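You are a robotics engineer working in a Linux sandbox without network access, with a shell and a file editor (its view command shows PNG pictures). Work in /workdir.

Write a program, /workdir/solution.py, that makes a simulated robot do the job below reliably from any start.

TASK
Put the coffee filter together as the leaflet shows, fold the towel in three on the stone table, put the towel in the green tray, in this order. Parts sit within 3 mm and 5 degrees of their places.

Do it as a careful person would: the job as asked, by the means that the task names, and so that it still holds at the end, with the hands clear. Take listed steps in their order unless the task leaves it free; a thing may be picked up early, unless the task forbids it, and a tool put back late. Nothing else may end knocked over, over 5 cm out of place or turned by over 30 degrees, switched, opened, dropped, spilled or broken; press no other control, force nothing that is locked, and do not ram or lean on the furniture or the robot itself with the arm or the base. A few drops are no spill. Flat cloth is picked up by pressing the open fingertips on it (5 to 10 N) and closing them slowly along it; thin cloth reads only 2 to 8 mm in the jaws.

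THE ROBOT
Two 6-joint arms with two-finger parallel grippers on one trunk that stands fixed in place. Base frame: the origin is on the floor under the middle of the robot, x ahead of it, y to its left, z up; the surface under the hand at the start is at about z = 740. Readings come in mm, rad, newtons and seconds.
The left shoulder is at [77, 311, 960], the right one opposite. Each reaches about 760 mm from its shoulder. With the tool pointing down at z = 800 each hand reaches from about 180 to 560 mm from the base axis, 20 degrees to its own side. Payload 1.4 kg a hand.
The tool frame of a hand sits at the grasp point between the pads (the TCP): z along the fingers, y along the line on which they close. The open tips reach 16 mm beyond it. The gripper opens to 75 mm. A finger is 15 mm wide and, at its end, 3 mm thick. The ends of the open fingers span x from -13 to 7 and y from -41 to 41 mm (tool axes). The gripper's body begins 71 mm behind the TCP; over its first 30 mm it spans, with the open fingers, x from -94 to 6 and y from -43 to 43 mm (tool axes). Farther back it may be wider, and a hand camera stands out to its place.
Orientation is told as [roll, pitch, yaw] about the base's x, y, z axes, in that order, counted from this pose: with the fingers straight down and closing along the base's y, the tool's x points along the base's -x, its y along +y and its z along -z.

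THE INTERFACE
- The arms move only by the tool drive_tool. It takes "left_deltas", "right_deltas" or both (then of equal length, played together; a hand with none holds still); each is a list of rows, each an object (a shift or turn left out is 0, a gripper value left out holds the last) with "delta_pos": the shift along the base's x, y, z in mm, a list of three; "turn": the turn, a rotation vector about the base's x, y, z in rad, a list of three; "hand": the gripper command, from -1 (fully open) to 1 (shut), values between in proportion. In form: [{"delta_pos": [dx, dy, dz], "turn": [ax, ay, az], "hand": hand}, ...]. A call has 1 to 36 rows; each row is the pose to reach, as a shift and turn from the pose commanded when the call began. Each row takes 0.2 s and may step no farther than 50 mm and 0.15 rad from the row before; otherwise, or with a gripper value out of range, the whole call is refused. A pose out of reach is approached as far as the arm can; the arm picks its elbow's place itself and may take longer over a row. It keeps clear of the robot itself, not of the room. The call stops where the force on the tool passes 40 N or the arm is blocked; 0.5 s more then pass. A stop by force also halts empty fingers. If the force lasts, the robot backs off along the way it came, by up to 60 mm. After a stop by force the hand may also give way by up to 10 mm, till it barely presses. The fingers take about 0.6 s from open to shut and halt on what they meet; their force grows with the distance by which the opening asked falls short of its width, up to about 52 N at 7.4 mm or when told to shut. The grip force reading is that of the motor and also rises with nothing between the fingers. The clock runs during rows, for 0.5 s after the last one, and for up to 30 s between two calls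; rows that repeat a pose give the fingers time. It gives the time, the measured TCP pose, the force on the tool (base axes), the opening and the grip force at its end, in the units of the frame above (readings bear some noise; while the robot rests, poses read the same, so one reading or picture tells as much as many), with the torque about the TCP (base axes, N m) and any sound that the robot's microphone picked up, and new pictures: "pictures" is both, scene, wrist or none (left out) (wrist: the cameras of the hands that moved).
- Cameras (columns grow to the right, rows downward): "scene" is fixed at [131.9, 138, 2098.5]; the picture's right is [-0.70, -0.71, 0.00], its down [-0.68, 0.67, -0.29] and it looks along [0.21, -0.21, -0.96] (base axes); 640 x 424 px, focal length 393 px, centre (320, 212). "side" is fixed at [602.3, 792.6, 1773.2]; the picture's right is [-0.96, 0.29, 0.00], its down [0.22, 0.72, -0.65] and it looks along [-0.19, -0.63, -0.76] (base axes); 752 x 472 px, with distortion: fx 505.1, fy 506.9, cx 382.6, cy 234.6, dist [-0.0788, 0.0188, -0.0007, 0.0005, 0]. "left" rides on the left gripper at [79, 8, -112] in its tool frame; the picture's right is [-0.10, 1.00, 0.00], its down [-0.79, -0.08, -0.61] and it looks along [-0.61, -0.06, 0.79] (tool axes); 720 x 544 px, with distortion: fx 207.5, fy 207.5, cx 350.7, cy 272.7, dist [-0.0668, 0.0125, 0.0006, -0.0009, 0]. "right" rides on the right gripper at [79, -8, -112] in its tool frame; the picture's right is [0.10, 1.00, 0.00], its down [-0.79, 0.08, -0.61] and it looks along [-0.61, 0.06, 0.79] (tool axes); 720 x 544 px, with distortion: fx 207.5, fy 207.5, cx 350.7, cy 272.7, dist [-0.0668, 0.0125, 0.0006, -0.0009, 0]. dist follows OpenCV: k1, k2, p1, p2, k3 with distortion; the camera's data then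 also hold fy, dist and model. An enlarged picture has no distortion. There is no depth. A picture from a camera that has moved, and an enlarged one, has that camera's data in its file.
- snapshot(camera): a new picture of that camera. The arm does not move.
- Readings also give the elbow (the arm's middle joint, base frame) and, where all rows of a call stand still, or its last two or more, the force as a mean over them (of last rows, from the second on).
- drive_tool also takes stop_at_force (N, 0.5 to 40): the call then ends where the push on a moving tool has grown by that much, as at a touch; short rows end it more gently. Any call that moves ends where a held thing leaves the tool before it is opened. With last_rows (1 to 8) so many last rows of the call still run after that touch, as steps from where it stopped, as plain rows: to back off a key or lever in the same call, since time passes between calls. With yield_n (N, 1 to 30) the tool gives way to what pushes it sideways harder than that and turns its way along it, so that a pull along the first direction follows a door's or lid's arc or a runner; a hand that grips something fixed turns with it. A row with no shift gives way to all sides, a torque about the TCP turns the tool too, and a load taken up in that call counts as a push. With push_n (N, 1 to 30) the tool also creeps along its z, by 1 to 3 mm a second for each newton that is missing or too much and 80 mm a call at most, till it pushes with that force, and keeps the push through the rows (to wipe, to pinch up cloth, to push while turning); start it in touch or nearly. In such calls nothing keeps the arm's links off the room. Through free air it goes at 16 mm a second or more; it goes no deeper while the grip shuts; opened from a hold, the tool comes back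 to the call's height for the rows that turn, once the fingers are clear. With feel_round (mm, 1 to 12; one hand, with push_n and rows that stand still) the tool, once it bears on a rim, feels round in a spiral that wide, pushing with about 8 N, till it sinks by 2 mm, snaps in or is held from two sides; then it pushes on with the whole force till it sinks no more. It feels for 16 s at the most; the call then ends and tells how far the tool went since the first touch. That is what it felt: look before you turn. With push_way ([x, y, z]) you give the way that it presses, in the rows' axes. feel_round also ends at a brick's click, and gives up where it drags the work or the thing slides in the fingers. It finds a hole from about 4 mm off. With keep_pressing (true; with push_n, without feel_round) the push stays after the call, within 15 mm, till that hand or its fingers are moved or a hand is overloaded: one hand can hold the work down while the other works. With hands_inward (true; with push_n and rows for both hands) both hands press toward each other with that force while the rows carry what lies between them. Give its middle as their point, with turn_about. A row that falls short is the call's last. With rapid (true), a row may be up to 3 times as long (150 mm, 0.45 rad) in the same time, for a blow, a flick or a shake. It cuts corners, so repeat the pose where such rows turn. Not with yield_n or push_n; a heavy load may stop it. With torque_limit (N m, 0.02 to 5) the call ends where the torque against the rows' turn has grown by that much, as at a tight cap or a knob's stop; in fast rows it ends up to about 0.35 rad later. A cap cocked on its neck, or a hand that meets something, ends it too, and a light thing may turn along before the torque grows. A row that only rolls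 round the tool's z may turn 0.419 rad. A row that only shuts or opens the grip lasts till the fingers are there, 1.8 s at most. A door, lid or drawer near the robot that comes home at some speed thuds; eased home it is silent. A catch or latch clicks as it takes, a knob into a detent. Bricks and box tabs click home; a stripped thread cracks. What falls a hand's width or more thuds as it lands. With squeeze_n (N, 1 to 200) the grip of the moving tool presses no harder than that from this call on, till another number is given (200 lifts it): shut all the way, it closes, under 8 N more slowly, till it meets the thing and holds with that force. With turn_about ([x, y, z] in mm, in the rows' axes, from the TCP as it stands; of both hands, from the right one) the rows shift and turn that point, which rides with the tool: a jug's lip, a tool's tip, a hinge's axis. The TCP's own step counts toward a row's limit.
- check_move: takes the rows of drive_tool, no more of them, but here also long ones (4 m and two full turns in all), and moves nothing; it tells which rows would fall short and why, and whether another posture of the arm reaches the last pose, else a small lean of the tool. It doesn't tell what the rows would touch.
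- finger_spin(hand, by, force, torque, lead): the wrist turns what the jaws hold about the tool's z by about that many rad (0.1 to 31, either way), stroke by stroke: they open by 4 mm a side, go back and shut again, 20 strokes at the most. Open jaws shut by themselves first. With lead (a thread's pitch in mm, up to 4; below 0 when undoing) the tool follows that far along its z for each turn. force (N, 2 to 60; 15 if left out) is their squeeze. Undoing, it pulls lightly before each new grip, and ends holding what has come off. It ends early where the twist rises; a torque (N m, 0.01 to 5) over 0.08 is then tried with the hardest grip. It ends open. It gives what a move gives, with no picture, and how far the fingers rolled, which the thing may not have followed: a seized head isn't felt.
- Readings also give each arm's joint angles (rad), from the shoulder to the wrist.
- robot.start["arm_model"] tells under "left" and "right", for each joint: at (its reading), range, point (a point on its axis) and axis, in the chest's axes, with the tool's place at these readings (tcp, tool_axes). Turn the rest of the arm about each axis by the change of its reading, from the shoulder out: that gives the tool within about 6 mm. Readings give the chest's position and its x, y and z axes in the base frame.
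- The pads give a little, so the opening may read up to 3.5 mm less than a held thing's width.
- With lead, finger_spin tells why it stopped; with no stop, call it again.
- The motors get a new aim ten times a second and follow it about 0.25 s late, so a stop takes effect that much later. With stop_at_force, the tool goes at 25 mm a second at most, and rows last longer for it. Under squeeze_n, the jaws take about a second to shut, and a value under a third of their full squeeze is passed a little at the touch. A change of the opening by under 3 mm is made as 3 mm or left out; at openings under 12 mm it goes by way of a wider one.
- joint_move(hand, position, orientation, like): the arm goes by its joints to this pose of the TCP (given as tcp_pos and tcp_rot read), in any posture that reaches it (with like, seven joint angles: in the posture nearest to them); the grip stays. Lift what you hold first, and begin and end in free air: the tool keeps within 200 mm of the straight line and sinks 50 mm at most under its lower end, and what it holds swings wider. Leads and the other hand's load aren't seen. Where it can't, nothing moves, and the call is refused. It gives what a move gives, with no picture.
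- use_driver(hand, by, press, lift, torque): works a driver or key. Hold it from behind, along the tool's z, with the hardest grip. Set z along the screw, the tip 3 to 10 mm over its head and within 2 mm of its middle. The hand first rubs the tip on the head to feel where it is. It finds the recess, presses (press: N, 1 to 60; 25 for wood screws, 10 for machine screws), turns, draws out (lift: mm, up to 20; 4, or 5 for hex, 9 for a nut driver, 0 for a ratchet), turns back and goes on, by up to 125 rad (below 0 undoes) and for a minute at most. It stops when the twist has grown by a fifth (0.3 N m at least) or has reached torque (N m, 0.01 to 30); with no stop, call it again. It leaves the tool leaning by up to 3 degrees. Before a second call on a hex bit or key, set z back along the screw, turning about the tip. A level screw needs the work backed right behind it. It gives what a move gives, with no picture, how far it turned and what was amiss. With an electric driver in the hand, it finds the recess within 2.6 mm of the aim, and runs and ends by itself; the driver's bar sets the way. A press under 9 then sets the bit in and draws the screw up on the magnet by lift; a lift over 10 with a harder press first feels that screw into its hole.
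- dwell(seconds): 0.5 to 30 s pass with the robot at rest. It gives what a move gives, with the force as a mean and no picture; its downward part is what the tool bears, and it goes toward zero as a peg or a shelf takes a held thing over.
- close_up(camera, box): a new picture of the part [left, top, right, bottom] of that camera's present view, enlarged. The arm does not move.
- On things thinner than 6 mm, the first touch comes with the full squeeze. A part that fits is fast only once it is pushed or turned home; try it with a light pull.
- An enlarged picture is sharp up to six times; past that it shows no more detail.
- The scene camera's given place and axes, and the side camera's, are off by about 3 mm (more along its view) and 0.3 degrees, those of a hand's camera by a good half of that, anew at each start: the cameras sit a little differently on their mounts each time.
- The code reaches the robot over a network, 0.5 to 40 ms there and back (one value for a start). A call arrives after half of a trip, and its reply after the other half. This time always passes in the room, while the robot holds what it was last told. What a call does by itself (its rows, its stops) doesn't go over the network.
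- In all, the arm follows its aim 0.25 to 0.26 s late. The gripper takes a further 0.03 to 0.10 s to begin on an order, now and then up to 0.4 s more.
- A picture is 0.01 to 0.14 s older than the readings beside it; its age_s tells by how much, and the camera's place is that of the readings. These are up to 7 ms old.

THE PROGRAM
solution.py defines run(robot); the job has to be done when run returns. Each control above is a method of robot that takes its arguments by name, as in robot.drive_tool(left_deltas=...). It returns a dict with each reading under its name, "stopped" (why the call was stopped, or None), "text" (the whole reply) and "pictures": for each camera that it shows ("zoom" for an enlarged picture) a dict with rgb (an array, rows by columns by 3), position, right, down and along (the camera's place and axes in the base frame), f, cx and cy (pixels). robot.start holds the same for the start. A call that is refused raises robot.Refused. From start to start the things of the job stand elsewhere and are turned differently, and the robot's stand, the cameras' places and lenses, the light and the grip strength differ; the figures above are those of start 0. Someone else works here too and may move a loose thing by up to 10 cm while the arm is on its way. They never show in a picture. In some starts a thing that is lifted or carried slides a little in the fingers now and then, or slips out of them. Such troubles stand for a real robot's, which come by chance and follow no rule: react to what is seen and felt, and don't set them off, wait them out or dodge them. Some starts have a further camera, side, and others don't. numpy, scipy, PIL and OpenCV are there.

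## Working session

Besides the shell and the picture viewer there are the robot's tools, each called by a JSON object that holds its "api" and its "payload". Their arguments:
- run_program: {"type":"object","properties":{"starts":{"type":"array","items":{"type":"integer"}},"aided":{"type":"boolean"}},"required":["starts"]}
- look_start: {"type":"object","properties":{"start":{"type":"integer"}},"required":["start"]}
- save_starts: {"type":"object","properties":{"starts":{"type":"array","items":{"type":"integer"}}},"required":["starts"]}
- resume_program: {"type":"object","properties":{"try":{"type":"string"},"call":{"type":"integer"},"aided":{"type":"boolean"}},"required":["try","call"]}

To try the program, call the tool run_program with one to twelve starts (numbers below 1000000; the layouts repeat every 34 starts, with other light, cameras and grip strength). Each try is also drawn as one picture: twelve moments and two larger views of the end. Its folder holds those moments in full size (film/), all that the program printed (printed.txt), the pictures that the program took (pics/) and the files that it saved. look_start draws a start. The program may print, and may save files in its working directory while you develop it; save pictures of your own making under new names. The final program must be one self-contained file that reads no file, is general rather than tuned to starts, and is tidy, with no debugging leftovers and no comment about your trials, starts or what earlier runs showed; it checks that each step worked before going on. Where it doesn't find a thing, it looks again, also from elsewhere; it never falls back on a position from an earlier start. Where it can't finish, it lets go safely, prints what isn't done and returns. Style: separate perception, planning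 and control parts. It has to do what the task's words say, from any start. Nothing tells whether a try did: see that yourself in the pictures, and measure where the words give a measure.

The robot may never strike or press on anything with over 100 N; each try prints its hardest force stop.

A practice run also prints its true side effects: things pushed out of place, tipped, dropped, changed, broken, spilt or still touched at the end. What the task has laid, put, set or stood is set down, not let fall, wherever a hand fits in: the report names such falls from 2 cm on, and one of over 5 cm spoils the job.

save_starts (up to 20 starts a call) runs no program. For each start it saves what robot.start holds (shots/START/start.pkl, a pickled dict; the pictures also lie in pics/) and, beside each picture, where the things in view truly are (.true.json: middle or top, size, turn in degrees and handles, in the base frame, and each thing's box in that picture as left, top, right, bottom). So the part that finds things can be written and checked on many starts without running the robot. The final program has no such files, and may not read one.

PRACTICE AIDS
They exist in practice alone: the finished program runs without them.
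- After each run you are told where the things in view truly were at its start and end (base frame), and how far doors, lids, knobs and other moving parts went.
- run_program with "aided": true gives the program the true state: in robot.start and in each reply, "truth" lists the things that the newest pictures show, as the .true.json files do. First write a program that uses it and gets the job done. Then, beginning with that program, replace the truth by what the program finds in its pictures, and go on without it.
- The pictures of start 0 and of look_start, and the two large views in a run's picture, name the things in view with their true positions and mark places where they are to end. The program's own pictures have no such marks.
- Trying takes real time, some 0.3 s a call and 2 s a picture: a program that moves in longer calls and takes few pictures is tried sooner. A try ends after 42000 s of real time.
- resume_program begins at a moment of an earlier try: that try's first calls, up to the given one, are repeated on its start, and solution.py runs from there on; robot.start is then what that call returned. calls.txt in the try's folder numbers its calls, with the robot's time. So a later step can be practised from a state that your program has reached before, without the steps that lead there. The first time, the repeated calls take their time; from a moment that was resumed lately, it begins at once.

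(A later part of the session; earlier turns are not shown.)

```bash
cd /workdir; python3 -c "
import pickle, numpy as np
d=pickle.load(open('shots/0/start.pkl','rb'))
for k,v in d.items():
    if k=='pictures':
        for c,p in v.items(): print(c,{a:(b.shape if a=='rgb' else b) for a,b in p.items()})
    else: print(k,repr(v))
"
python3 - <<'E'
import json,glob,os
for s in range(34):
    th={}
    for f in glob.glob(f'/workdir/shots/{s}/pics/*.true.json'):
        for t in json.load(open(f))['things']: th[t['name']]=t
    print('---',s,[os.path.basename(f) for f in glob.glob(f'/workdir/shots/{s}/pics/*.png')])
    for n,t in th.items():
        print('  ',n,{k:v for k,v in t.items() if k not in('name','box','corners')})
E
```

```text
stopped None
text 'time_s: 0.0\nleft_tcp_pos: [263.5, 455.8, 1028.7]\nleft_tcp_rot: [0.009, 0.0, 0.01]\nleft_contact_force: [0.3, 0.9, 1.1]\nleft_wrist_torque: [0.03, 0.01, -0.01]\nleft_opening: 74.9\nleft_gripper_force: 0.1\nleft_joint angles: [-0.559, 0.091, 0.0, 1.536, 1.511, 1.578, -0.548]\nleft_elbow: [97.0, 323.0, 1223.0]\nright_tcp_pos: [311.3, -120.5, 982.5]\nright_tcp_rot: [0.012, -0.003, 0.009]\nright_contact_force: [-0.2, 0.6, -0.2]\nright_wrist_torque: [-0.01, -0.02, 0.04]\nright_opening: 74.9\nright_gripper_force: 0.1\nright_joint angles: [0.543, 0.276, 0.0, 1.501, 1.356, 1.562, 0.532]\nright_elbow: [139.1, -253.0, 1213.8]\nchest position: [0.0, 0.0, 960.1]\nchest axes: [[1.0, 0.0, 0.0], [0.0, 1.0, 0.0], [0.0, 0.0, 1.0]]'
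time_s 0.0
left_tcp_pos [263.5, 455.8, 1028.7]
left_tcp_rot [0.009, 0.0, 0.01]
left_contact_force [0.3, 0.9, 1.1]
left_wrist_torque [0.03, 0.01, -0.01]
left_opening 74.9
left_gripper_force 0.1
left_joint angles [-0.559, 0.091, 0.0, 1.536, 1.511, 1.578, -0.548]
left_elbow [97.0, 323.0, 1223.0]
right_tcp_pos [311.3, -120.5, 982.5]
right_tcp_rot [0.012, -0.003, 0.009]
right_contact_force [-0.2, 0.6, -0.2]
right_wrist_torque [-0.01, -0.02, 0.04]
right_opening 74.9
right_gripper_force 0.1
right_joint angles [0.543, 0.276, 0.0, 1.501, 1.356, 1.562, 0.532]
right_elbow [139.1, -253.0, 1213.8]
chest position [0.0, 0.0, 960.1]
chest axes [[1.0, 0.0, 0.0], [0.0, 1.0, 0.0], [0.0, 0.0, 1.0]]
scene {'position': array([ 131.9,  138. , 2098.5]), 'right': array([-0.705 , -0.7092,  0.    ]), 'down': array([-0.6779,  0.6738, -0.294 ]), 'along': array([ 0.2085, -0.2072, -0.9558]), 'f': 393.4, 'cx': 320.0, 'cy': 212.0, 'age_s': 0.055, 'rgb': (424, 640, 3)}
right {'position': array([ 232.2, -130.5, 1093.9]), 'right': array([-0.1072,  0.9942,  0.0104]), 'down': array([0.7838, 0.0781, 0.6161]), 'along': array([ 0.6117,  0.0742, -0.7876]), 'f': 207.5, 'cx': 350.7, 'cy': 272.7, 'fy': 207.5, 'dist': array([-0.0668,  0.0125,  0.0006, -0.0009,  0.    ]), 'model': 'radial', 'age_s': 0.025, 'rgb': (544, 720, 3)}
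left {'position': array([ 185.1,  460.1, 1141.3]), 'right': array([0.0866, 0.9962, 0.0071]), 'down': array([ 0.7877, -0.0729,  0.6118]), 'along': array([ 0.6099, -0.0474, -0.791 ]), 'f': 207.5, 'cx': 350.7, 'cy': 272.7, 'fy': 207.5, 'dist': array([-0.0668,  0.0125,  0.0006, -0.0009,  0.    ]), 'model': 'radial', 'age_s': 0.036, 'rgb': (544, 720, 3)}
side {'position': array([ 602.3,  792.6, 1773.2]), 'right': array([-0.9561,  0.2932,  0.    ]), 'down': array([ 0.2217,  0.7229, -0.6544]), 'along': array([-0.1919, -0.6256, -0.7561]), 'f': 505.1, 'cx': 382.6, 'cy': 234.6, 'fy': 506.9, 'dist': array([-0.0788,  0.0188, -0.0007,  0.0005,  0.    ]), 'model': 'radial', 'age_s': 0.021, 'rgb': (472, 752, 3)}
arm_model {'left': {'at': [-0.55851, 0.09023, 0.0, 1.53659, 1.51076, 1.5783, -0.54768], 'range': [[-2.58309, 3.01942], [-1.53589, 2.05949], [0.0, 0.0], [0.03491, 3.05433], [-1.53589, 1.53589], [0.03491, 3.10669], [-2.05949, 2.05949]], 'point': [[60.0, 300.0, -40.9], [77.0, 310.6, 0.0], [77.0, 310.6, 0.0], [97.2, 323.2, 262.9], [307.5, 454.6, 309.1], [341.2, 475.7, 235.3], [307.7, 455.1, 199.8]], 'axis': [[0.0, 0.0, -1.0], [-0.5299, 0.8481, 0.0], [0.0, 0.0, 0.0], [-0.5299, 0.8481, 0.0], [-0.5299, 0.8481, 0.0], [0.8481, 0.5299, 0.004], [0.0006, -0.0085, 1.0]], 'slides': [False, False, False, False, False, False, False], 'tcp': [263.6, 455.7, 68.8], 'tool_axes': [[-0.9999, -0.0108, 0.0005], [-0.0108, 0.9999, 0.0085], [-0.0006, 0.0085, -1.0]]}, 'right': {'at': [0.54245, 0.27506, 0.0, 1.50098, 1.35647, 1.56224, 0.53302], 'range': [[-2.58309, 3.01942], [-1.53589, 2.05949], [0.0, 0.0], [0.03491, 3.05433], [-1.53589, 1.53589], [0.03491, 3.10669], [-2.05949, 2.05949]], 'point': [[60.0, -300.0, -40.9], [77.1, -289.7, 0.0], [77.1, -289.7, 0.0], [138.5, -252.6, 254.1], [354.4, -122.5, 262.9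], [388.9, -101.8, 189.2], [355.1, -121.8, 153.6]], 'axis': [[0.0, 0.0, 1.0], [-0.5162, 0.8565, 0.0], [0.0, 0.0, 0.0], [-0.5162, 0.8565, 0.0], [-0.5162, 0.8565, 0.0], [-0.8564, -0.5162, -0.009], [0.0033, 0.012, -0.9999]], 'slides': [False, False, False, False, False, False, False], 'tcp': [311.6, -120.6, 22.4], 'tool_axes': [[-1.0, -0.0094, -0.0034], [-0.0095, 0.9999, 0.012], [0.0033, 0.012, -0.9999]]}}
--- 0 ['000_scene.png', '000_left.png', '000_right.png', '000_side.png']
   plain filter cup {'centre': [513.0, 236.0, 777.0], 'size': [56.0, 56.0, 58.0], 'yaw': -84.0, 'tilt': 0, 'foot_top_z': [748.0, 806.0]}
   pierced filter chamber {'centre': [397.0, 287.0, 779.0], 'size': [56.0, 55.0, 68.0], 'yaw': 83.0, 'tilt': 15, 'foot_top_z': [738.0, 820.0]}
   filter plunger {'centre': [232.0, 169.0, 773.0], 'size': [46.0, 46.0, 50.0], 'yaw': 129.0, 'tilt': 0, 'foot_top_z': [748.0, 798.0]}
   filter lid {'centre': [407.0, 206.0, 761.0], 'size': [56.0, 56.0, 26.0], 'yaw': 90.0, 'tilt': 0, 'foot_top_z': [748.0, 774.0]}
   towel {'centre': [470.0, -72.0, 768.0], 'top_z': 834.0, 'own_corners': [[510.0, -87.0, 741.0], [473.0, -181.0, 741.0], [502.0, -144.0, 776.0], [420.0, -24.0, 743.0]], 'lies_open': 0.16}
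   stone table {'top': [545.0, -100.0, 740.0], 'size': [1190.0, 780.0], 'yaw': -90.0}
   towel tray {'top': [346.0, -455.0, 744.0], 'size': [174.0, 334.0], 'yaw': -83.0}
   coffee filter board {'centre': [372.0, 206.0, 744.0], 'size': [130.0, 300.0, 8.0], 'yaw': -90.0, 'tilt': 0, 'foot_top_z': [740.0, 748.0]}
   green tray {'centre': [346.0, -455.0, 751.0], 'size': [180.0, 340.0, 22.0], 'yaw': -83.0, 'tilt': 0, 'foot_top_z': [740.0, 762.0]}
--- 1 ['000_scene.png', '000_left.png', '000_right.png', '000_side.png']
   plain filter cup {'centre': [474.0, 285.0, 777.0], 'size': [56.0, 56.0, 58.0], 'yaw': 165.0, 'tilt': 0, 'foot_top_z': [748.0, 806.0]}
   pierced filter chamber {'centre': [317.0, 235.0, 782.0], 'size': [56.0, 55.0, 68.0], 'yaw': 90.0, 'tilt': 0, 'foot_top_z': [748.0, 816.0]}
   filter plunger {'centre': [238.0, 181.0, 773.0], 'size': [46.0, 46.0, 50.0], 'yaw': -36.0, 'tilt': 0, 'foot_top_z': [748.0, 798.0]}
   filter lid {'centre': [428.0, 164.0, 760.0], 'size': [56.0, 56.0, 26.0], 'yaw': -167.0, 'tilt': 19, 'foot_top_z': [736.0, 783.0]}
   towel {'centre': [431.0, -143.0, 763.0], 'top_z': 809.0, 'own_corners': [[503.0, -146.0, 741.0], [474.0, -235.0, 741.0], [437.0, -254.0, 765.0], [358.0, -108.0, 741.0]], 'lies_open': 0.23}
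   stone table {'top': [545.0, -100.0, 740.0], 'size': [1190.0, 780.0], 'yaw': -90.0}
   towel tray {'top': [370.0, -391.0, 744.0], 'size': [174.0, 334.0], 'yaw': -110.0}
   green tray {'centre': [370.0, -391.0, 751.0], 'size': [180.0, 340.0, 22.0], 'yaw': -110.0, 'tilt': 0, 'foot_top_z': [740.0, 762.0]}
   coffee filter board {'centre': [352.0, 235.0, 744.0], 'size': [130.0, 300.0, 8.0], 'yaw': -90.0, 'tilt': 0, 'foot_top_z': [740.0, 748.0]}
--- 2 ['000_scene.png', '000_left.png', '000_right.png', '000_side.png']
   plain filter cup {'centre': [568.0, 279.0, 775.0], 'size': [56.0, 56.0, 58.0], 'yaw': -71.0, 'tilt': 14, 'foot_top_z': [738.0, 812.0]}
   pierced filter chamber {'centre': [372.0, 250.0, 782.0], 'size': [56.0, 55.0, 68.0], 'yaw': 91.0, 'tilt': 0, 'foot_top_z': [748.0, 816.0]}
   filter plunger {'centre': [272.0, 287.0, 773.0], 'size': [46.0, 46.0, 50.0], 'yaw': 126.0, 'tilt': 0, 'foot_top_z': [748.0, 798.0]}
   filter lid {'centre': [468.0, 203.0, 761.0], 'size': [56.0, 56.0, 26.0], 'yaw': 41.0, 'tilt': 0, 'foot_top_z': [748.0, 774.0]}
   towel {'centre': [516.0, -14.0, 763.0], 'top_z': 806.0, 'own_corners': [[558.0, -32.0, 741.0], [512.0, -127.0, 741.0], [546.0, -94.0, 769.0], [583.0, 88.0, 741.0]], 'lies_open': 0.22}
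   stone table {'top': [595.0, -50.0, 740.0], 'size': [1190.0, 780.0], 'yaw': -90.0}
   towel tray {'top': [387.0, -386.0, 744.0], 'size': [174.0, 334.0], 'yaw': -93.0}
   coffee filter board {'centre': [407.0, 251.0, 744.0], 'size': [130.0, 300.0, 8.0], 'yaw': -89.0, 'tilt': 0, 'foot_top_z': [740.0, 748.0]}
   green tray {'centre': [387.0, -386.0, 751.0], 'size': [180.0, 340.0, 22.0], 'yaw': -93.0, 'tilt': 0, 'foot_top_z': [740.0, 762.0]}
--- 3 ['000_scene.png', '000_left.png', '000_right.png', '000_side.png']
   plain filter cup {'centre': [529.0, 259.0, 777.0], 'size': [56.0, 56.0, 58.0], 'yaw': 46.0, 'tilt': 0, 'foot_top_z': [748.0, 806.0]}
   pierced filter chamber {'centre': [270.0, 186.0, 778.0], 'size': [56.0, 55.0, 68.0], 'yaw': 159.0, 'tilt': 12, 'foot_top_z': [738.0, 818.0]}
   filter plunger {'centre': [275.0, 320.0, 773.0], 'size': [46.0, 46.0, 50.0], 'yaw': -148.0, 'tilt': 0, 'foot_top_z': [748.0, 798.0]}
   filter lid {'centre': [423.0, 205.0, 761.0], 'size': [56.0, 56.0, 26.0], 'yaw': -79.0, 'tilt': 0, 'foot_top_z': [748.0, 774.0]}
   towel {'centre': [511.0, -59.0, 766.0], 'top_z': 816.0, 'own_corners': [[550.0, -69.0, 741.0], [499.0, -154.0, 741.0], [540.0, -127.0, 770.0], [462.0, 35.0, 741.0]], 'lies_open': 0.17}
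   stone table {'top': [595.0, -50.0, 740.0], 'size': [1190.0, 780.0], 'yaw': -90.0}
   towel tray {'top': [417.0, -341.0, 744.0], 'size': [174.0, 334.0], 'yaw': -88.0}
   coffee filter board {'centre': [402.0, 267.0, 744.0], 'size': [130.0, 300.0, 8.0], 'yaw': -93.0, 'tilt': 0, 'foot_top_z': [740.0, 748.0]}
   green tray {'centre': [417.0, -341.0, 751.0], 'size': [180.0, 340.0, 22.0], 'yaw': -88.0, 'tilt': 0, 'foot_top_z': [740.0, 762.0]}
--- 4 ['000_scene.png', '000_left.png', '000_right.png', '000_side.png']
   plain filter cup {'centre': [577.0, 276.0, 777.0], 'size': [56.0, 56.0, 58.0], 'yaw': -28.0, 'tilt': 0, 'foot_top_z': [748.0, 806.0]}
   pierced filter chamber {'centre': [318.0, 240.0, 782.0], 'size': [56.0, 55.0, 68.0], 'yaw': -114.0, 'tilt': 0, 'foot_top_z': [748.0, 816.0]}
   filter plunger {'centre': [294.0, 323.0, 773.0], 'size': [46.0, 46.0, 50.0], 'yaw': -167.0, 'tilt': 0, 'foot_top_z': [748.0, 798.0]}
   filter lid {'centre': [466.0, 300.0, 761.0], 'size': [56.0, 56.0, 26.0], 'yaw': 93.0, 'tilt': 0, 'foot_top_z': [748.0, 774.0]}
   towel {'centre': [499.0, -58.0, 761.0], 'top_z': 809.0, 'own_corners': [[565.0, -69.0, 741.0], [538.0, -157.0, 741.0], [508.0, -147.0, 765.0], [416.0, 2.0, 741.0]], 'lies_open': 0.23}
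   stone table {'top': [595.0, -50.0, 740.0], 'size': [1190.0, 780.0], 'yaw': -90.0}
   towel tray {'top': [393.0, -372.0, 744.0], 'size': [174.0, 334.0], 'yaw': -97.0}
   coffee filter board {'centre': [431.0, 298.0, 744.0], 'size': [130.0, 300.0, 8.0], 'yaw': -87.0, 'tilt': 0, 'foot_top_z': [740.0, 748.0]}
   green tray {'centre': [393.0, -372.0, 751.0], 'size': [180.0, 340.0, 22.0], 'yaw': -97.0, 'tilt': 0, 'foot_top_z': [740.0, 762.0]}
--- 5 ['000_scene.png', '000_left.png', '000_right.png', '000_side.png']
   plain filter cup {'centre': [520.0, 223.0, 777.0], 'size': [56.0, 56.0, 58.0], 'yaw': -105.0, 'tilt': 0, 'foot_top_z': [748.0, 806.0]}
   pierced filter chamber {'centre': [410.0, 92.0, 779.0], 'size': [56.0, 55.0, 68.0], 'yaw': 19.0, 'tilt': 15, 'foot_top_z': [737.0, 820.0]}
   filter plunger {'centre': [330.0, 228.0, 773.0], 'size': [46.0, 46.0, 50.0], 'yaw': -115.0, 'tilt': 0, 'foot_top_z': [748.0, 798.0]}
   filter lid {'centre': [554.0, 114.0, 758.0], 'size': [56.0, 56.0, 26.0], 'yaw': -5.0, 'tilt': 15, 'foot_top_z': [737.0, 780.0]}
   towel {'centre': [460.0, -211.0, 760.0], 'top_z': 806.0, 'own_corners': [[526.0, -224.0, 741.0], [477.0, -284.0, 741.0], [451.0, -330.0, 753.0], [359.0, -89.0, 741.0]], 'lies_open': 0.29}
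   stone table {'top': [595.0, -150.0, 740.0], 'size': [1190.0, 780.0], 'yaw': -90.0}
   towel tray {'top': [441.0, -485.0, 744.0], 'size': [174.0, 334.0], 'yaw': -75.0}
   coffee filter board {'centre': [406.0, 174.0, 744.0], 'size': [130.0, 300.0, 8.0], 'yaw': -84.0, 'tilt': 0, 'foot_top_z': [740.0, 748.0]}
   green tray {'centre': [441.0, -485.0, 751.0], 'size': [180.0, 340.0, 22.0], 'yaw': -75.0, 'tilt': 0, 'foot_top_z': [740.0, 762.0]}
--- 6 ['000_scene.png', '000_left.png', '000_right.png', '000_side.png']
   plain filter cup {'centre': [526.0, 247.0, 777.0], 'size': [56.0, 56.0, 58.0], 'yaw': 80.0, 'tilt': 0, 'foot_top_z': [748.0, 806.0]}
   pierced filter chamber {'centre': [490.0, 342.0, 782.0], 'size': [56.0, 55.0, 68.0], 'yaw': -136.0, 'tilt': 0, 'foot_top_z': [748.0, 816.0]}
   filter plunger {'centre': [354.0, 368.0, 771.0], 'size': [46.0, 46.0, 50.0], 'yaw': -172.0, 'tilt': 19, 'foot_top_z': [739.0, 803.0]}
   filter lid {'centre': [339.0, 243.0, 761.0], 'size': [56.0, 56.0, 26.0], 'yaw': 72.0, 'tilt': 0, 'foot_top_z': [748.0, 774.0]}
   towel {'centre': [379.0, 31.0, 763.0], 'top_z': 806.0, 'own_corners': [[433.0, 37.0, 741.0], [444.0, -79.0, 741.0], [394.0, -71.0, 754.0], [272.0, 73.0, 741.0]], 'lies_open': 0.25}
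   stone table {'top': [595.0, 0.0, 740.0], 'size': [1190.0, 780.0], 'yaw': -90.0}
   towel tray {'top': [435.0, -289.0, 744.0], 'size': [174.0, 334.0], 'yaw': -85.0}
   coffee filter board {'centre': [453.0, 300.0, 744.0], 'size': [130.0, 300.0, 8.0], 'yaw': -86.0, 'tilt': 0, 'foot_top_z': [740.0, 748.0]}
   green tray {'centre': [435.0, -289.0, 751.0], 'size': [180.0, 340.0, 22.0], 'yaw': -85.0, 'tilt': 0, 'foot_top_z': [740.0, 762.0]}
--- 7 ['000_scene.png', '000_left.png', '000_right.png', '000_side.png']
   plain filter cup {'centre': [532.0, 343.0, 777.0], 'size': [56.0, 56.0, 58.0], 'yaw': 176.0, 'tilt': 0, 'foot_top_z': [748.0, 806.0]}
   pierced filter chamber {'centre': [377.0, 298.0, 779.0], 'size': [56.0, 55.0, 68.0], 'yaw': 85.0, 'tilt': 15, 'foot_top_z': [737.0, 820.0]}
   filter plunger {'centre': [290.0, 422.0, 773.0], 'size': [46.0, 46.0, 50.0], 'yaw': -11.0, 'tilt': 0, 'foot_top_z': [748.0, 798.0]}
   filter lid {'centre': [479.0, 430.0, 761.0], 'size': [56.0, 56.0, 26.0], 'yaw': 159.0, 'tilt': 0, 'foot_top_z': [748.0, 774.0]}
   towel {'centre': [408.0, 105.0, 769.0], 'top_z': 820.0, 'own_corners': [[452.0, 114.0, 741.0], [429.0, 12.0, 741.0], [441.0, 10.0, 760.0], [335.0, 156.0, 749.0]], 'lies_open': 0.16}
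   stone table {'top': [595.0, 50.0, 740.0], 'size': [1190.0, 780.0], 'yaw': -90.0}
   towel tray {'top': [413.0, -200.0, 744.0], 'size': [174.0, 334.0], 'yaw': -87.0}
   coffee filter board {'centre': [406.0, 384.0, 744.0], 'size': [130.0, 300.0, 8.0], 'yaw': -83.0, 'tilt': 0, 'foot_top_z': [740.0, 748.0]}
   green tray {'centre': [413.0, -200.0, 751.0], 'size': [180.0, 340.0, 22.0], 'yaw': -87.0, 'tilt': 0, 'foot_top_z': [740.0, 762.0]}
--- 8 ['000_scene.png', '000_left.png', '000_right.png', '000_side.png']
   plain filter cup {'centre': [592.0, 292.0, 775.0], 'size': [56.0, 56.0, 58.0], 'yaw': -130.0, 'tilt': 15, 'foot_top_z': [737.0, 814.0]}
   pierced filter chamber {'centre': [322.0, 299.0, 782.0], 'size': [56.0, 55.0, 68.0], 'yaw': -100.0, 'tilt': 0, 'foot_top_z': [748.0, 816.0]}
   filter plunger {'centre': [340.0, 187.0, 773.0], 'size': [46.0, 46.0, 50.0], 'yaw': -34.0, 'tilt': 0, 'foot_top_z': [748.0, 798.0]}
   filter lid {'centre': [496.0, 195.0, 760.0], 'size': [56.0, 56.0, 26.0], 'yaw': -77.0, 'tilt': 20, 'foot_top_z': [738.0, 782.0]}
   towel {'centre': [377.0, -43.0, 763.0], 'top_z': 809.0, 'own_corners': [[439.0, -45.0, 741.0], [417.0, -132.0, 741.0], [411.0, -130.0, 741.0], [278.0, -28.0, 741.0]], 'lies_open': 0.2}
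< truncated lines 113-245 >
...ilt': 0, 'foot_top_z': [740.0, 762.0]}
--- 22 ['000_scene.png', '000_left.png', '000_right.png', '000_side.png']
   plain filter cup {'centre': [549.0, 227.0, 777.0], 'size': [56.0, 56.0, 58.0], 'yaw': -105.0, 'tilt': 0, 'foot_top_z': [748.0, 806.0]}
   pierced filter chamber {'centre': [441.0, 234.0, 782.0], 'size': [56.0, 55.0, 68.0], 'yaw': 107.0, 'tilt': 0, 'foot_top_z': [748.0, 816.0]}
   filter plunger {'centre': [300.0, 336.0, 771.0], 'size': [46.0, 46.0, 50.0], 'yaw': 175.0, 'tilt': 17, 'foot_top_z': [739.0, 802.0]}
   filter lid {'centre': [278.0, 183.0, 758.0], 'size': [56.0, 56.0, 26.0], 'yaw': -88.0, 'tilt': 15, 'foot_top_z': [737.0, 779.0]}
   towel {'centre': [459.0, -85.0, 767.0], 'top_z': 817.0, 'own_corners': [[502.0, -104.0, 741.0], [451.0, -160.0, 741.0], [502.0, -169.0, 756.0], [407.0, -60.0, 799.0]], 'lies_open': 0.15}
   stone table {'top': [595.0, -50.0, 740.0], 'size': [1190.0, 780.0], 'yaw': -90.0}
   towel tray {'top': [420.0, -320.0, 744.0], 'size': [174.0, 334.0], 'yaw': -72.0}
   coffee filter board {'centre': [430.0, 260.0, 744.0], 'size': [130.0, 300.0, 8.0], 'yaw': -90.0, 'tilt': 0, 'foot_top_z': [740.0, 748.0]}
   green tray {'centre': [420.0, -320.0, 751.0], 'size': [180.0, 340.0, 22.0], 'yaw': -72.0, 'tilt': 0, 'foot_top_z': [740.0, 762.0]}
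--- 23 ['000_scene.png', '000_left.png', '000_right.png', '000_side.png']
   plain filter cup {'centre': [554.0, 230.0, 774.0], 'size': [56.0, 56.0, 58.0], 'yaw': -28.0, 'tilt': 12, 'foot_top_z': [738.0, 810.0]}
   pierced filter chamber {'centre': [332.0, 367.0, 782.0], 'size': [56.0, 55.0, 68.0], 'yaw': -103.0, 'tilt': 0, 'foot_top_z': [748.0, 816.0]}
   filter plunger {'centre': [265.0, 301.0, 773.0], 'size': [46.0, 46.0, 50.0], 'yaw': -111.0, 'tilt': 0, 'foot_top_z': [748.0, 798.0]}
   filter lid {'centre': [435.0, 310.0, 761.0], 'size': [56.0, 56.0, 26.0], 'yaw': 80.0, 'tilt': 0, 'foot_top_z': [748.0, 774.0]}
   towel {'centre': [421.0, -11.0, 763.0], 'top_z': 806.0, 'own_corners': [[475.0, -23.0, 741.0], [427.0, -109.0, 741.0], [452.0, -87.0, 771.0], [406.0, 109.0, 741.0]], 'lies_open': 0.2}
   stone table {'top': [545.0, 0.0, 740.0], 'size': [1190.0, 780.0], 'yaw': -90.0}
   towel tray {'top': [361.0, -253.0, 744.0], 'size': [174.0, 334.0], 'yaw': -102.0}
   coffee filter board {'centre': [400.0, 316.0, 744.0], 'size': [130.0, 300.0, 8.0], 'yaw': -100.0, 'tilt': 0, 'foot_top_z': [740.0, 748.0]}
   green tray {'centre': [361.0, -253.0, 751.0], 'size': [180.0, 340.0, 22.0], 'yaw': -102.0, 'tilt': 0, 'foot_top_z': [740.0, 762.0]}
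--- 24 ['000_scene.png', '000_left.png', '000_right.png', '000_side.png']
   plain filter cup {'centre': [516.0, 312.0, 777.0], 'size': [56.0, 56.0, 58.0], 'yaw': 38.0, 'tilt': 0, 'foot_top_z': [748.0, 806.0]}
   pierced filter chamber {'centre': [267.0, 263.0, 782.0], 'size': [56.0, 55.0, 68.0], 'yaw': -90.0, 'tilt': 0, 'foot_top_z': [748.0, 816.0]}
   filter plunger {'centre': [360.0, 230.0, 771.0], 'size': [46.0, 46.0, 50.0], 'yaw': -90.0, 'tilt': 17, 'foot_top_z': [740.0, 802.0]}
   filter lid {'centre': [406.0, 311.0, 761.0], 'size': [56.0, 56.0, 26.0], 'yaw': 94.0, 'tilt': 0, 'foot_top_z': [748.0, 774.0]}
   towel {'centre': [425.0, -60.0, 767.0], 'top_z': 828.0, 'own_corners': [[469.0, -68.0, 741.0], [435.0, -156.0, 741.0], [451.0, -132.0, 765.0], [351.0, 12.0, 741.0]], 'lies_open': 0.17}
   stone table {'top': [545.0, -50.0, 740.0], 'size': [1190.0, 780.0], 'yaw': -90.0}
   towel tray {'top': [377.0, -311.0, 744.0], 'size': [174.0, 334.0], 'yaw': -83.0}
   green tray {'centre': [377.0, -311.0, 751.0], 'size': [180.0, 340.0, 22.0], 'yaw': -83.0, 'tilt': 0, 'foot_top_z': [740.0, 762.0]}
   coffee filter board {'centre': [371.0, 308.0, 744.0], 'size': [130.0, 300.0, 8.0], 'yaw': -86.0, 'tilt': 0, 'foot_top_z': [740.0, 748.0]}
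--- 25 ['000_scene.png', '000_left.png', '000_right.png', '000_side.png']
   plain filter cup {'centre': [517.0, 305.0, 777.0], 'size': [56.0, 56.0, 58.0], 'yaw': -135.0, 'tilt': 0, 'foot_top_z': [748.0, 806.0]}
   pierced filter chamber {'centre': [271.0, 292.0, 779.0], 'size': [56.0, 55.0, 68.0], 'yaw': 89.0, 'tilt': 17, 'foot_top_z': [737.0, 821.0]}
   filter plunger {'centre': [323.0, 214.0, 773.0], 'size': [46.0, 46.0, 50.0], 'yaw': -86.0, 'tilt': 0, 'foot_top_z': [748.0, 798.0]}
   filter lid {'centre': [416.0, 193.0, 761.0], 'size': [56.0, 56.0, 26.0], 'yaw': 110.0, 'tilt': 0, 'foot_top_z': [748.0, 774.0]}
   towel {'centre': [495.0, -51.0, 763.0], 'top_z': 802.0, 'own_corners': [[541.0, -52.0, 741.0], [520.0, -154.0, 741.0], [537.0, -134.0, 766.0], [507.0, 54.0, 741.0]], 'lies_open': 0.22}
   stone table {'top': [595.0, -50.0, 740.0], 'size': [1190.0, 780.0], 'yaw': -90.0}
   towel tray {'top': [403.0, -402.0, 744.0], 'size': [174.0, 334.0], 'yaw': -77.0}
   coffee filter board {'centre': [397.0, 234.0, 744.0], 'size': [130.0, 300.0, 8.0], 'yaw': -80.0, 'tilt': 0, 'foot_top_z': [740.0, 748.0]}
   green tray {'centre': [403.0, -402.0, 751.0], 'size': [180.0, 340.0, 22.0], 'yaw': -77.0, 'tilt': 0, 'foot_top_z': [740.0, 762.0]}
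--- 26 ['000_scene.png', '000_left.png', '000_right.png', '000_side.png']
   plain filter cup {'centre': [471.0, 193.0, 775.0], 'size': [56.0, 56.0, 58.0], 'yaw': 101.0, 'tilt': 13, 'foot_top_z': [739.0, 810.0]}
   pierced filter chamber {'centre': [300.0, 181.0, 780.0], 'size': [56.0, 55.0, 68.0], 'yaw': -120.0, 'tilt': 21, 'foot_top_z': [734.0, 825.0]}
   filter plunger {'centre': [266.0, 315.0, 770.0], 'size': [46.0, 46.0, 50.0], 'yaw': 42.0, 'tilt': 16, 'foot_top_z': [738.0, 803.0]}
   filter lid {'centre': [468.0, 271.0, 761.0], 'size': [56.0, 56.0, 26.0], 'yaw': 94.0, 'tilt': 0, 'foot_top_z': [748.0, 774.0]}
   towel {'centre': [447.0, -4.0, 765.0], 'top_z': 808.0, 'own_corners': [[497.0, -13.0, 741.0], [463.0, -102.0, 741.0], [459.0, -91.0, 743.0], [472.0, 127.0, 741.0]], 'lies_open': 0.2}
   stone table {'top': [595.0, -50.0, 740.0], 'size': [1190.0, 780.0], 'yaw': -90.0}
   towel tray {'top': [384.0, -338.0, 744.0], 'size': [174.0, 334.0], 'yaw': -92.0}
   coffee filter board {'centre': [433.0, 269.0, 744.0], 'size': [130.0, 300.0, 8.0], 'yaw': -86.0, 'tilt': 0, 'foot_top_z': [740.0, 748.0]}
   green tray {'centre': [384.0, -338.0, 751.0], 'size': [180.0, 340.0, 22.0], 'yaw': -92.0, 'tilt': 0, 'foot_top_z': [740.0, 762.0]}
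--- 27 ['000_scene.png', '000_left.png', '000_right.png', '000_side.png']
   plain filter cup {'centre': [561.0, 306.0, 777.0], 'size': [56.0, 56.0, 58.0], 'yaw': 25.0, 'tilt': 0, 'foot_top_z': [748.0, 806.0]}
   pierced filter chamber {'centre': [379.0, 333.0, 779.0], 'size': [56.0, 55.0, 68.0], 'yaw': 113.0, 'tilt': 16, 'foot_top_z': [738.0, 820.0]}
   filter plunger {'centre': [323.0, 207.0, 773.0], 'size': [46.0, 46.0, 50.0], 'yaw': 38.0, 'tilt': 0, 'foot_top_z': [748.0, 798.0]}
   filter lid {'centre': [463.0, 280.0, 761.0], 'size': [56.0, 56.0, 26.0], 'yaw': 111.0, 'tilt': 0, 'foot_top_z': [748.0, 774.0]}
   towel {'centre': [450.0, -65.0, 763.0], 'top_z': 807.0, 'own_corners': [[494.0, -65.0, 741.0], [452.0, -147.0, 741.0], [484.0, -141.0, 759.0], [450.0, 40.0, 741.0]], 'lies_open': 0.2}
   stone table {'top': [595.0, -50.0, 740.0], 'size': [1190.0, 780.0], 'yaw': -90.0}
   towel tray {'top': [430.0, -336.0, 744.0], 'size': [174.0, 334.0], 'yaw': -86.0}
   green tray {'centre': [430.0, -336.0, 751.0], 'size': [180.0, 340.0, 22.0], 'yaw': -86.0, 'tilt': 0, 'foot_top_z': [740.0, 762.0]}
   coffee filter board {'centre': [430.0, 267.0, 744.0], 'size': [130.0, 300.0, 8.0], 'yaw': -69.0, 'tilt': 0, 'foot_top_z': [740.0, 748.0]}
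--- 28 ['000_scene.png', '000_left.png', '000_right.png', '000_side.png']
   plain filter cup {'centre': [530.0, 286.0, 774.0], 'size': [56.0, 56.0, 58.0], 'yaw': -143.0, 'tilt': 13, 'foot_top_z': [738.0, 811.0]}
   pierced filter chamber {'centre': [372.0, 346.0, 782.0], 'size': [56.0, 55.0, 68.0], 'yaw': 97.0, 'tilt': 0, 'foot_top_z': [748.0, 816.0]}
   filter plunger {'centre': [279.0, 380.0, 773.0], 'size': [46.0, 46.0, 50.0], 'yaw': 71.0, 'tilt': 0, 'foot_top_z': [748.0, 798.0]}
   filter lid {'centre': [486.0, 413.0, 761.0], 'size': [56.0, 56.0, 26.0], 'yaw': -66.0, 'tilt': 0, 'foot_top_z': [748.0, 774.0]}
   towel {'centre': [454.0, 22.0, 761.0], 'top_z': 802.0, 'own_corners': [[515.0, 24.0, 741.0], [488.0, -67.0, 741.0], [453.0, -60.0, 786.0], [349.0, 82.0, 768.0]], 'lies_open': 0.24}
   stone table {'top': [595.0, 50.0, 740.0], 'size': [1190.0, 780.0], 'yaw': -90.0}
   towel tray {'top': [416.0, -289.0, 744.0], 'size': [174.0, 334.0], 'yaw': -85.0}
   coffee filter board {'centre': [407.0, 350.0, 744.0], 'size': [130.0, 300.0, 8.0], 'yaw': -83.0, 'tilt': 0, 'foot_top_z': [740.0, 748.0]}
   green tray {'centre': [416.0, -289.0, 751.0], 'size': [180.0, 340.0, 22.0], 'yaw': -85.0, 'tilt': 0, 'foot_top_z': [740.0, 762.0]}
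--- 29 ['000_scene.png', '000_left.png', '000_right.png', '000_side.png']
   plain filter cup {'centre': [311.0, 141.0, 774.0], 'size': [56.0, 56.0, 58.0], 'yaw': -83.0, 'tilt': 13, 'foot_top_z': [739.0, 810.0]}
   pierced filter chamber {'centre': [217.0, 187.0, 780.0], 'size': [56.0, 55.0, 68.0], 'yaw': -128.0, 'tilt': 19, 'foot_top_z': [735.0, 824.0]}
   filter plunger {'centre': [274.0, 278.0, 773.0], 'size': [46.0, 46.0, 50.0], 'yaw': -76.0, 'tilt': 0, 'foot_top_z': [748.0, 798.0]}
   filter lid {'centre': [417.0, 215.0, 761.0], 'size': [56.0, 56.0, 26.0], 'yaw': 87.0, 'tilt': 0, 'foot_top_z': [748.0, 774.0]}
   towel {'centre': [447.0, -99.0, 768.0], 'top_z': 820.0, 'own_corners': [[491.0, -119.0, 741.0], [443.0, -190.0, 741.0], [477.0, -168.0, 778.0], [369.0, 13.0, 759.0]], 'lies_open': 0.18}
   stone table {'top': [545.0, -100.0, 740.0], 'size': [1190.0, 780.0], 'yaw': -90.0}
   towel tray {'top': [374.0, -399.0, 744.0], 'size': [174.0, 334.0], 'yaw': -98.0}
   coffee filter board {'centre': [382.0, 217.0, 744.0], 'size': [130.0, 300.0, 8.0], 'yaw': -93.0, 'tilt': 0, 'foot_top_z': [740.0, 748.0]}
   green tray {'centre': [374.0, -399.0, 751.0], 'size': [180.0, 340.0, 22.0], 'yaw': -98.0, 'tilt': 0, 'foot_top_z': [740.0, 762.0]}
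--- 30 ['000_scene.png', '000_left.png', '000_right.png', '000_side.png']
   plain filter cup {'centre': [575.0, 377.0, 775.0], 'size': [56.0, 56.0, 58.0], 'yaw': -89.0, 'tilt': 15, 'foot_top_z': [739.0, 811.0]}
   pierced filter chamber {'centre': [389.0, 321.0, 782.0], 'size': [56.0, 55.0, 68.0], 'yaw': 83.0, 'tilt': 0, 'foot_top_z': [748.0, 816.0]}
   filter plunger {'centre': [413.0, 241.0, 771.0], 'size': [46.0, 46.0, 50.0], 'yaw': 0.0, 'tilt': 17, 'foot_top_z': [739.0, 802.0]}
   filter lid {'centre': [458.0, 313.0, 761.0], 'size': [56.0, 56.0, 26.0], 'yaw': 83.0, 'tilt': 0, 'foot_top_z': [748.0, 774.0]}
   towel {'centre': [494.0, 33.0, 767.0], 'top_z': 812.0, 'own_corners': [[540.0, 20.0, 741.0], [498.0, -77.0, 741.0], [522.0, -50.0, 753.0], [460.0, 152.0, 775.0]], 'lies_open': 0.17}
   stone table {'top': [595.0, 0.0, 740.0], 'size': [1190.0, 780.0], 'yaw': -90.0}
   towel tray {'top': [423.0, -274.0, 744.0], 'size': [174.0, 334.0], 'yaw': -87.0}
   coffee filter board {'centre': [424.0, 317.0, 744.0], 'size': [130.0, 300.0, 8.0], 'yaw': -97.0, 'tilt': 0, 'foot_top_z': [740.0, 748.0]}
   green tray {'centre': [423.0, -274.0, 751.0], 'size': [180.0, 340.0, 22.0], 'yaw': -87.0, 'tilt': 0, 'foot_top_z': [740.0, 762.0]}
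--- 31 ['000_scene.png', '000_left.png', '000_right.png', '000_side.png']
   plain filter cup {'centre': [572.0, 208.0, 775.0], 'size': [56.0, 56.0, 58.0], 'yaw': 61.0, 'tilt': 13, 'foot_top_z': [737.0, 812.0]}
   pierced filter chamber {'centre': [388.0, 262.0, 782.0], 'size': [56.0, 55.0, 68.0], 'yaw': 98.0, 'tilt': 0, 'foot_top_z': [748.0, 816.0]}
   filter plunger {'centre': [293.0, 330.0, 770.0], 'size': [46.0, 46.0, 50.0], 'yaw': 46.0, 'tilt': 15, 'foot_top_z': [738.0, 802.0]}
   filter lid {'centre': [553.0, 317.0, 761.0], 'size': [56.0, 56.0, 26.0], 'yaw': 171.0, 'tilt': 0, 'foot_top_z': [748.0, 774.0]}
   towel {'centre': [422.0, -11.0, 764.0], 'top_z': 809.0, 'own_corners': [[471.0, -48.0, 741.0], [484.0, -121.0, 741.0], [467.0, -86.0, 773.0], [439.0, 106.0, 741.0]], 'lies_open': 0.21}
   stone table {'top': [595.0, -50.0, 740.0], 'size': [1190.0, 780.0], 'yaw': -90.0}
   towel tray {'top': [404.0, -340.0, 744.0], 'size': [174.0, 334.0], 'yaw': -94.0}
   coffee filter board {'centre': [423.0, 267.0, 744.0], 'size': [130.0, 300.0, 8.0], 'yaw': -82.0, 'tilt': 0, 'foot_top_z': [740.0, 748.0]}
   green tray {'centre': [404.0, -340.0, 751.0], 'size': [180.0, 340.0, 22.0], 'yaw': -94.0, 'tilt': 0, 'foot_top_z': [740.0, 762.0]}
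--- 32 ['000_scene.png', '000_left.png', '000_right.png', '000_side.png']
   plain filter cup {'centre': [718.0, -186.0, 775.0], 'size': [56.0, 56.0, 58.0], 'yaw': 18.0, 'tilt': 15, 'foot_top_z': [738.0, 813.0]}
   pierced filter chamber {'centre': [506.0, -131.0, 782.0], 'size': [56.0, 55.0, 68.0], 'yaw': 25.0, 'tilt': 0, 'foot_top_z': [748.0, 816.0]}
   filter plunger {'centre': [444.0, -28.0, 770.0], 'size': [46.0, 46.0, 50.0], 'yaw': 42.0, 'tilt': 15, 'foot_top_z': [740.0, 800.0]}
   filter lid {'centre': [596.0, -161.0, 761.0], 'size': [56.0, 56.0, 26.0], 'yaw': 41.0, 'tilt': 0, 'foot_top_z': [748.0, 774.0]}
   towel {'centre': [334.0, -346.0, 768.0], 'top_z': 818.0, 'own_corners': [[361.0, -383.0, 741.0], [281.0, -419.0, 741.0], [308.0, -426.0, 763.0], [321.0, -259.0, 791.0]], 'lies_open': 0.17}
   stone table {'top': [456.0, -456.0, 740.0], 'size': [1190.0, 780.0], 'yaw': -135.0}
   towel tray {'top': [141.0, -505.0, 744.0], 'size': [174.0, 334.0], 'yaw': -123.0}
   green tray {'centre': [141.0, -505.0, 751.0], 'size': [180.0, 340.0, 22.0], 'yaw': -123.0, 'tilt': 0, 'foot_top_z': [740.0, 762.0]}
--- 33 ['000_scene.png', '000_left.png', '000_right.png', '000_side.png']
   plain filter cup {'centre': [516.0, 396.0, 777.0], 'size': [56.0, 56.0, 58.0], 'yaw': 114.0, 'tilt': 0, 'foot_top_z': [748.0, 806.0]}
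   pierced filter chamber {'centre': [322.0, 430.0, 782.0], 'size': [56.0, 55.0, 68.0], 'yaw': -56.0, 'tilt': 0, 'foot_top_z': [748.0, 816.0]}
   filter plunger {'centre': [269.0, 327.0, 773.0], 'size': [46.0, 46.0, 50.0], 'yaw': 119.0, 'tilt': 0, 'foot_top_z': [748.0, 798.0]}
   filter lid {'centre': [410.0, 385.0, 761.0], 'size': [56.0, 56.0, 26.0], 'yaw': 93.0, 'tilt': 0, 'foot_top_z': [748.0, 774.0]}
   towel {'centre': [388.0, 2.0, 759.0], 'top_z': 802.0, 'own_corners': [[442.0, -5.0, 741.0], [401.0, -84.0, 741.0], [420.0, -82.0, 756.0], [295.0, 35.0, 741.0]], 'lies_open': 0.22}
   stone table {'top': [545.0, 50.0, 740.0], 'size': [1190.0, 780.0], 'yaw': -90.0}
   towel tray {'top': [363.0, -196.0, 744.0], 'size': [174.0, 334.0], 'yaw': -90.0}
   green tray {'centre': [363.0, -196.0, 751.0], 'size': [180.0, 340.0, 22.0], 'yaw': -90.0, 'tilt': 0, 'foot_top_z': [740.0, 762.0]}
   coffee filter board {'centre': [375.0, 383.0, 744.0], 'size': [130.0, 300.0, 8.0], 'yaw': -87.0, 'tilt': 0, 'foot_top_z': [740.0, 748.0]}
```

```bash
mkdir -p /workdir/dev /workdir/notes; cd /workdir; cat > dev/common.py <<'E'
import json,glob,os,pickle,numpy as np,cv2
def truth(s):
    th={}
    for f in glob.glob(f'/workdir/shots/{s}/pics/*.true.json'):
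        for t in json.load(open(f))['things']: th[t['name']]=t
    return th
def start(s):
    return pickle.load(open(f'/workdir/shots/{s}/start.pkl','rb'))
E
cd dev; python3 - <<'E'
from common import *
for s in range(34):
    th=truth(s); d=start(s)
    def f(n):
        t=th.get(n)
        if not t: return '   none   '
        c=t.get('centre',t.get('top'))
        return '%4d,%4d'%(c[0],c[1])+('/%2d'%t['tilt'] if 'tilt' in t else '')
    print(s,'cup',f('plain filter cup'),'ch',f('pierced filter chamber'),'pl',f('filter plunger'),'lid',f('filter lid'),'tw',f('towel'),'tray',f('green tray')[:9],th['green tray']['yaw'],'tab',f('stone table'),th['stone table']['yaw'],th['stone table']['top'][2], 'cam',np.round(d['pictures']['scene']['position']).astype(int), 'side' in d['pictures'], [n for n in th if n not in truth(0)])
E
```

```text
0 cup  513, 236/ 0 ch  397, 287/15 pl  232, 169/ 0 lid  407, 206/ 0 tw  470, -72 tray  346,-455 -83.0 tab  545,-100 -90.0 740.0 cam [ 132  138 2098] True []
1 cup  474, 285/ 0 ch  317, 235/ 0 pl  238, 181/ 0 lid  428, 164/19 tw  431,-143 tray  370,-391 -110.0 tab  545,-100 -90.0 740.0 cam [ 154 -365 2095] True []
2 cup  568, 279/14 ch  372, 250/ 0 pl  272, 287/ 0 lid  468, 203/ 0 tw  516, -14 tray  387,-386 -93.0 tab  595, -50 -90.0 740.0 cam [ 458 -465 2097] True []
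3 cup  529, 259/ 0 ch  270, 186/12 pl  275, 320/ 0 lid  423, 205/ 0 tw  511, -59 tray  417,-341 -88.0 tab  595, -50 -90.0 740.0 cam [ 484  237 2134] True []
4 cup  577, 276/ 0 ch  318, 240/ 0 pl  294, 323/ 0 lid  466, 300/ 0 tw  499, -58 tray  393,-372 -97.0 tab  595, -50 -90.0 740.0 cam [ 403 -285 2135] True []
5 cup  520, 223/ 0 ch  410,  92/15 pl  330, 228/ 0 lid  554, 114/15 tw  460,-211 tray  441,-485 -75.0 tab  595,-150 -90.0 740.0 cam [ 242 -162 2117] True []
6 cup  526, 247/ 0 ch  490, 342/ 0 pl  354, 368/19 lid  339, 243/ 0 tw  379,  31 tray  435,-289 -85.0 tab  595,   0 -90.0 740.0 cam [ 741 -131 2140] True []
7 cup  532, 343/ 0 ch  377, 298/15 pl  290, 422/ 0 lid  479, 430/ 0 tw  408, 105 tray  413,-200 -87.0 tab  595,  50 -90.0 740.0 cam [ 623  342 2123] True []
8 cup  592, 292/15 ch  322, 299/ 0 pl  340, 187/ 0 lid  496, 195/20 tw  377, -43 tray  418,-310 -82.0 tab  595, -50 -90.0 740.0 cam [ 702  132 2139] True []Traceback (most recent call last):
  File "<stdin>", line 9, in <module>
KeyError: 'green tray'
```

```bash
cd /workdir/dev; python3 - <<'E'
from common import *
ims=[]
for s in [1,2,5,10,13,17,21,32,29]:
    im=start(s)['pictures']['scene']['rgb'][:,:,::-1].copy()
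    im=cv2.resize(im,(640,424))
    cv2.putText(im,str(s),(5,25),0,0.8,(0,255,255),2)
    ims.append(im)
cv2.imwrite('m.png',np.vstack([np.hstack(ims[i:i+3]) for i in range(0,9,3)]))
E
```

```text
(no output)
```

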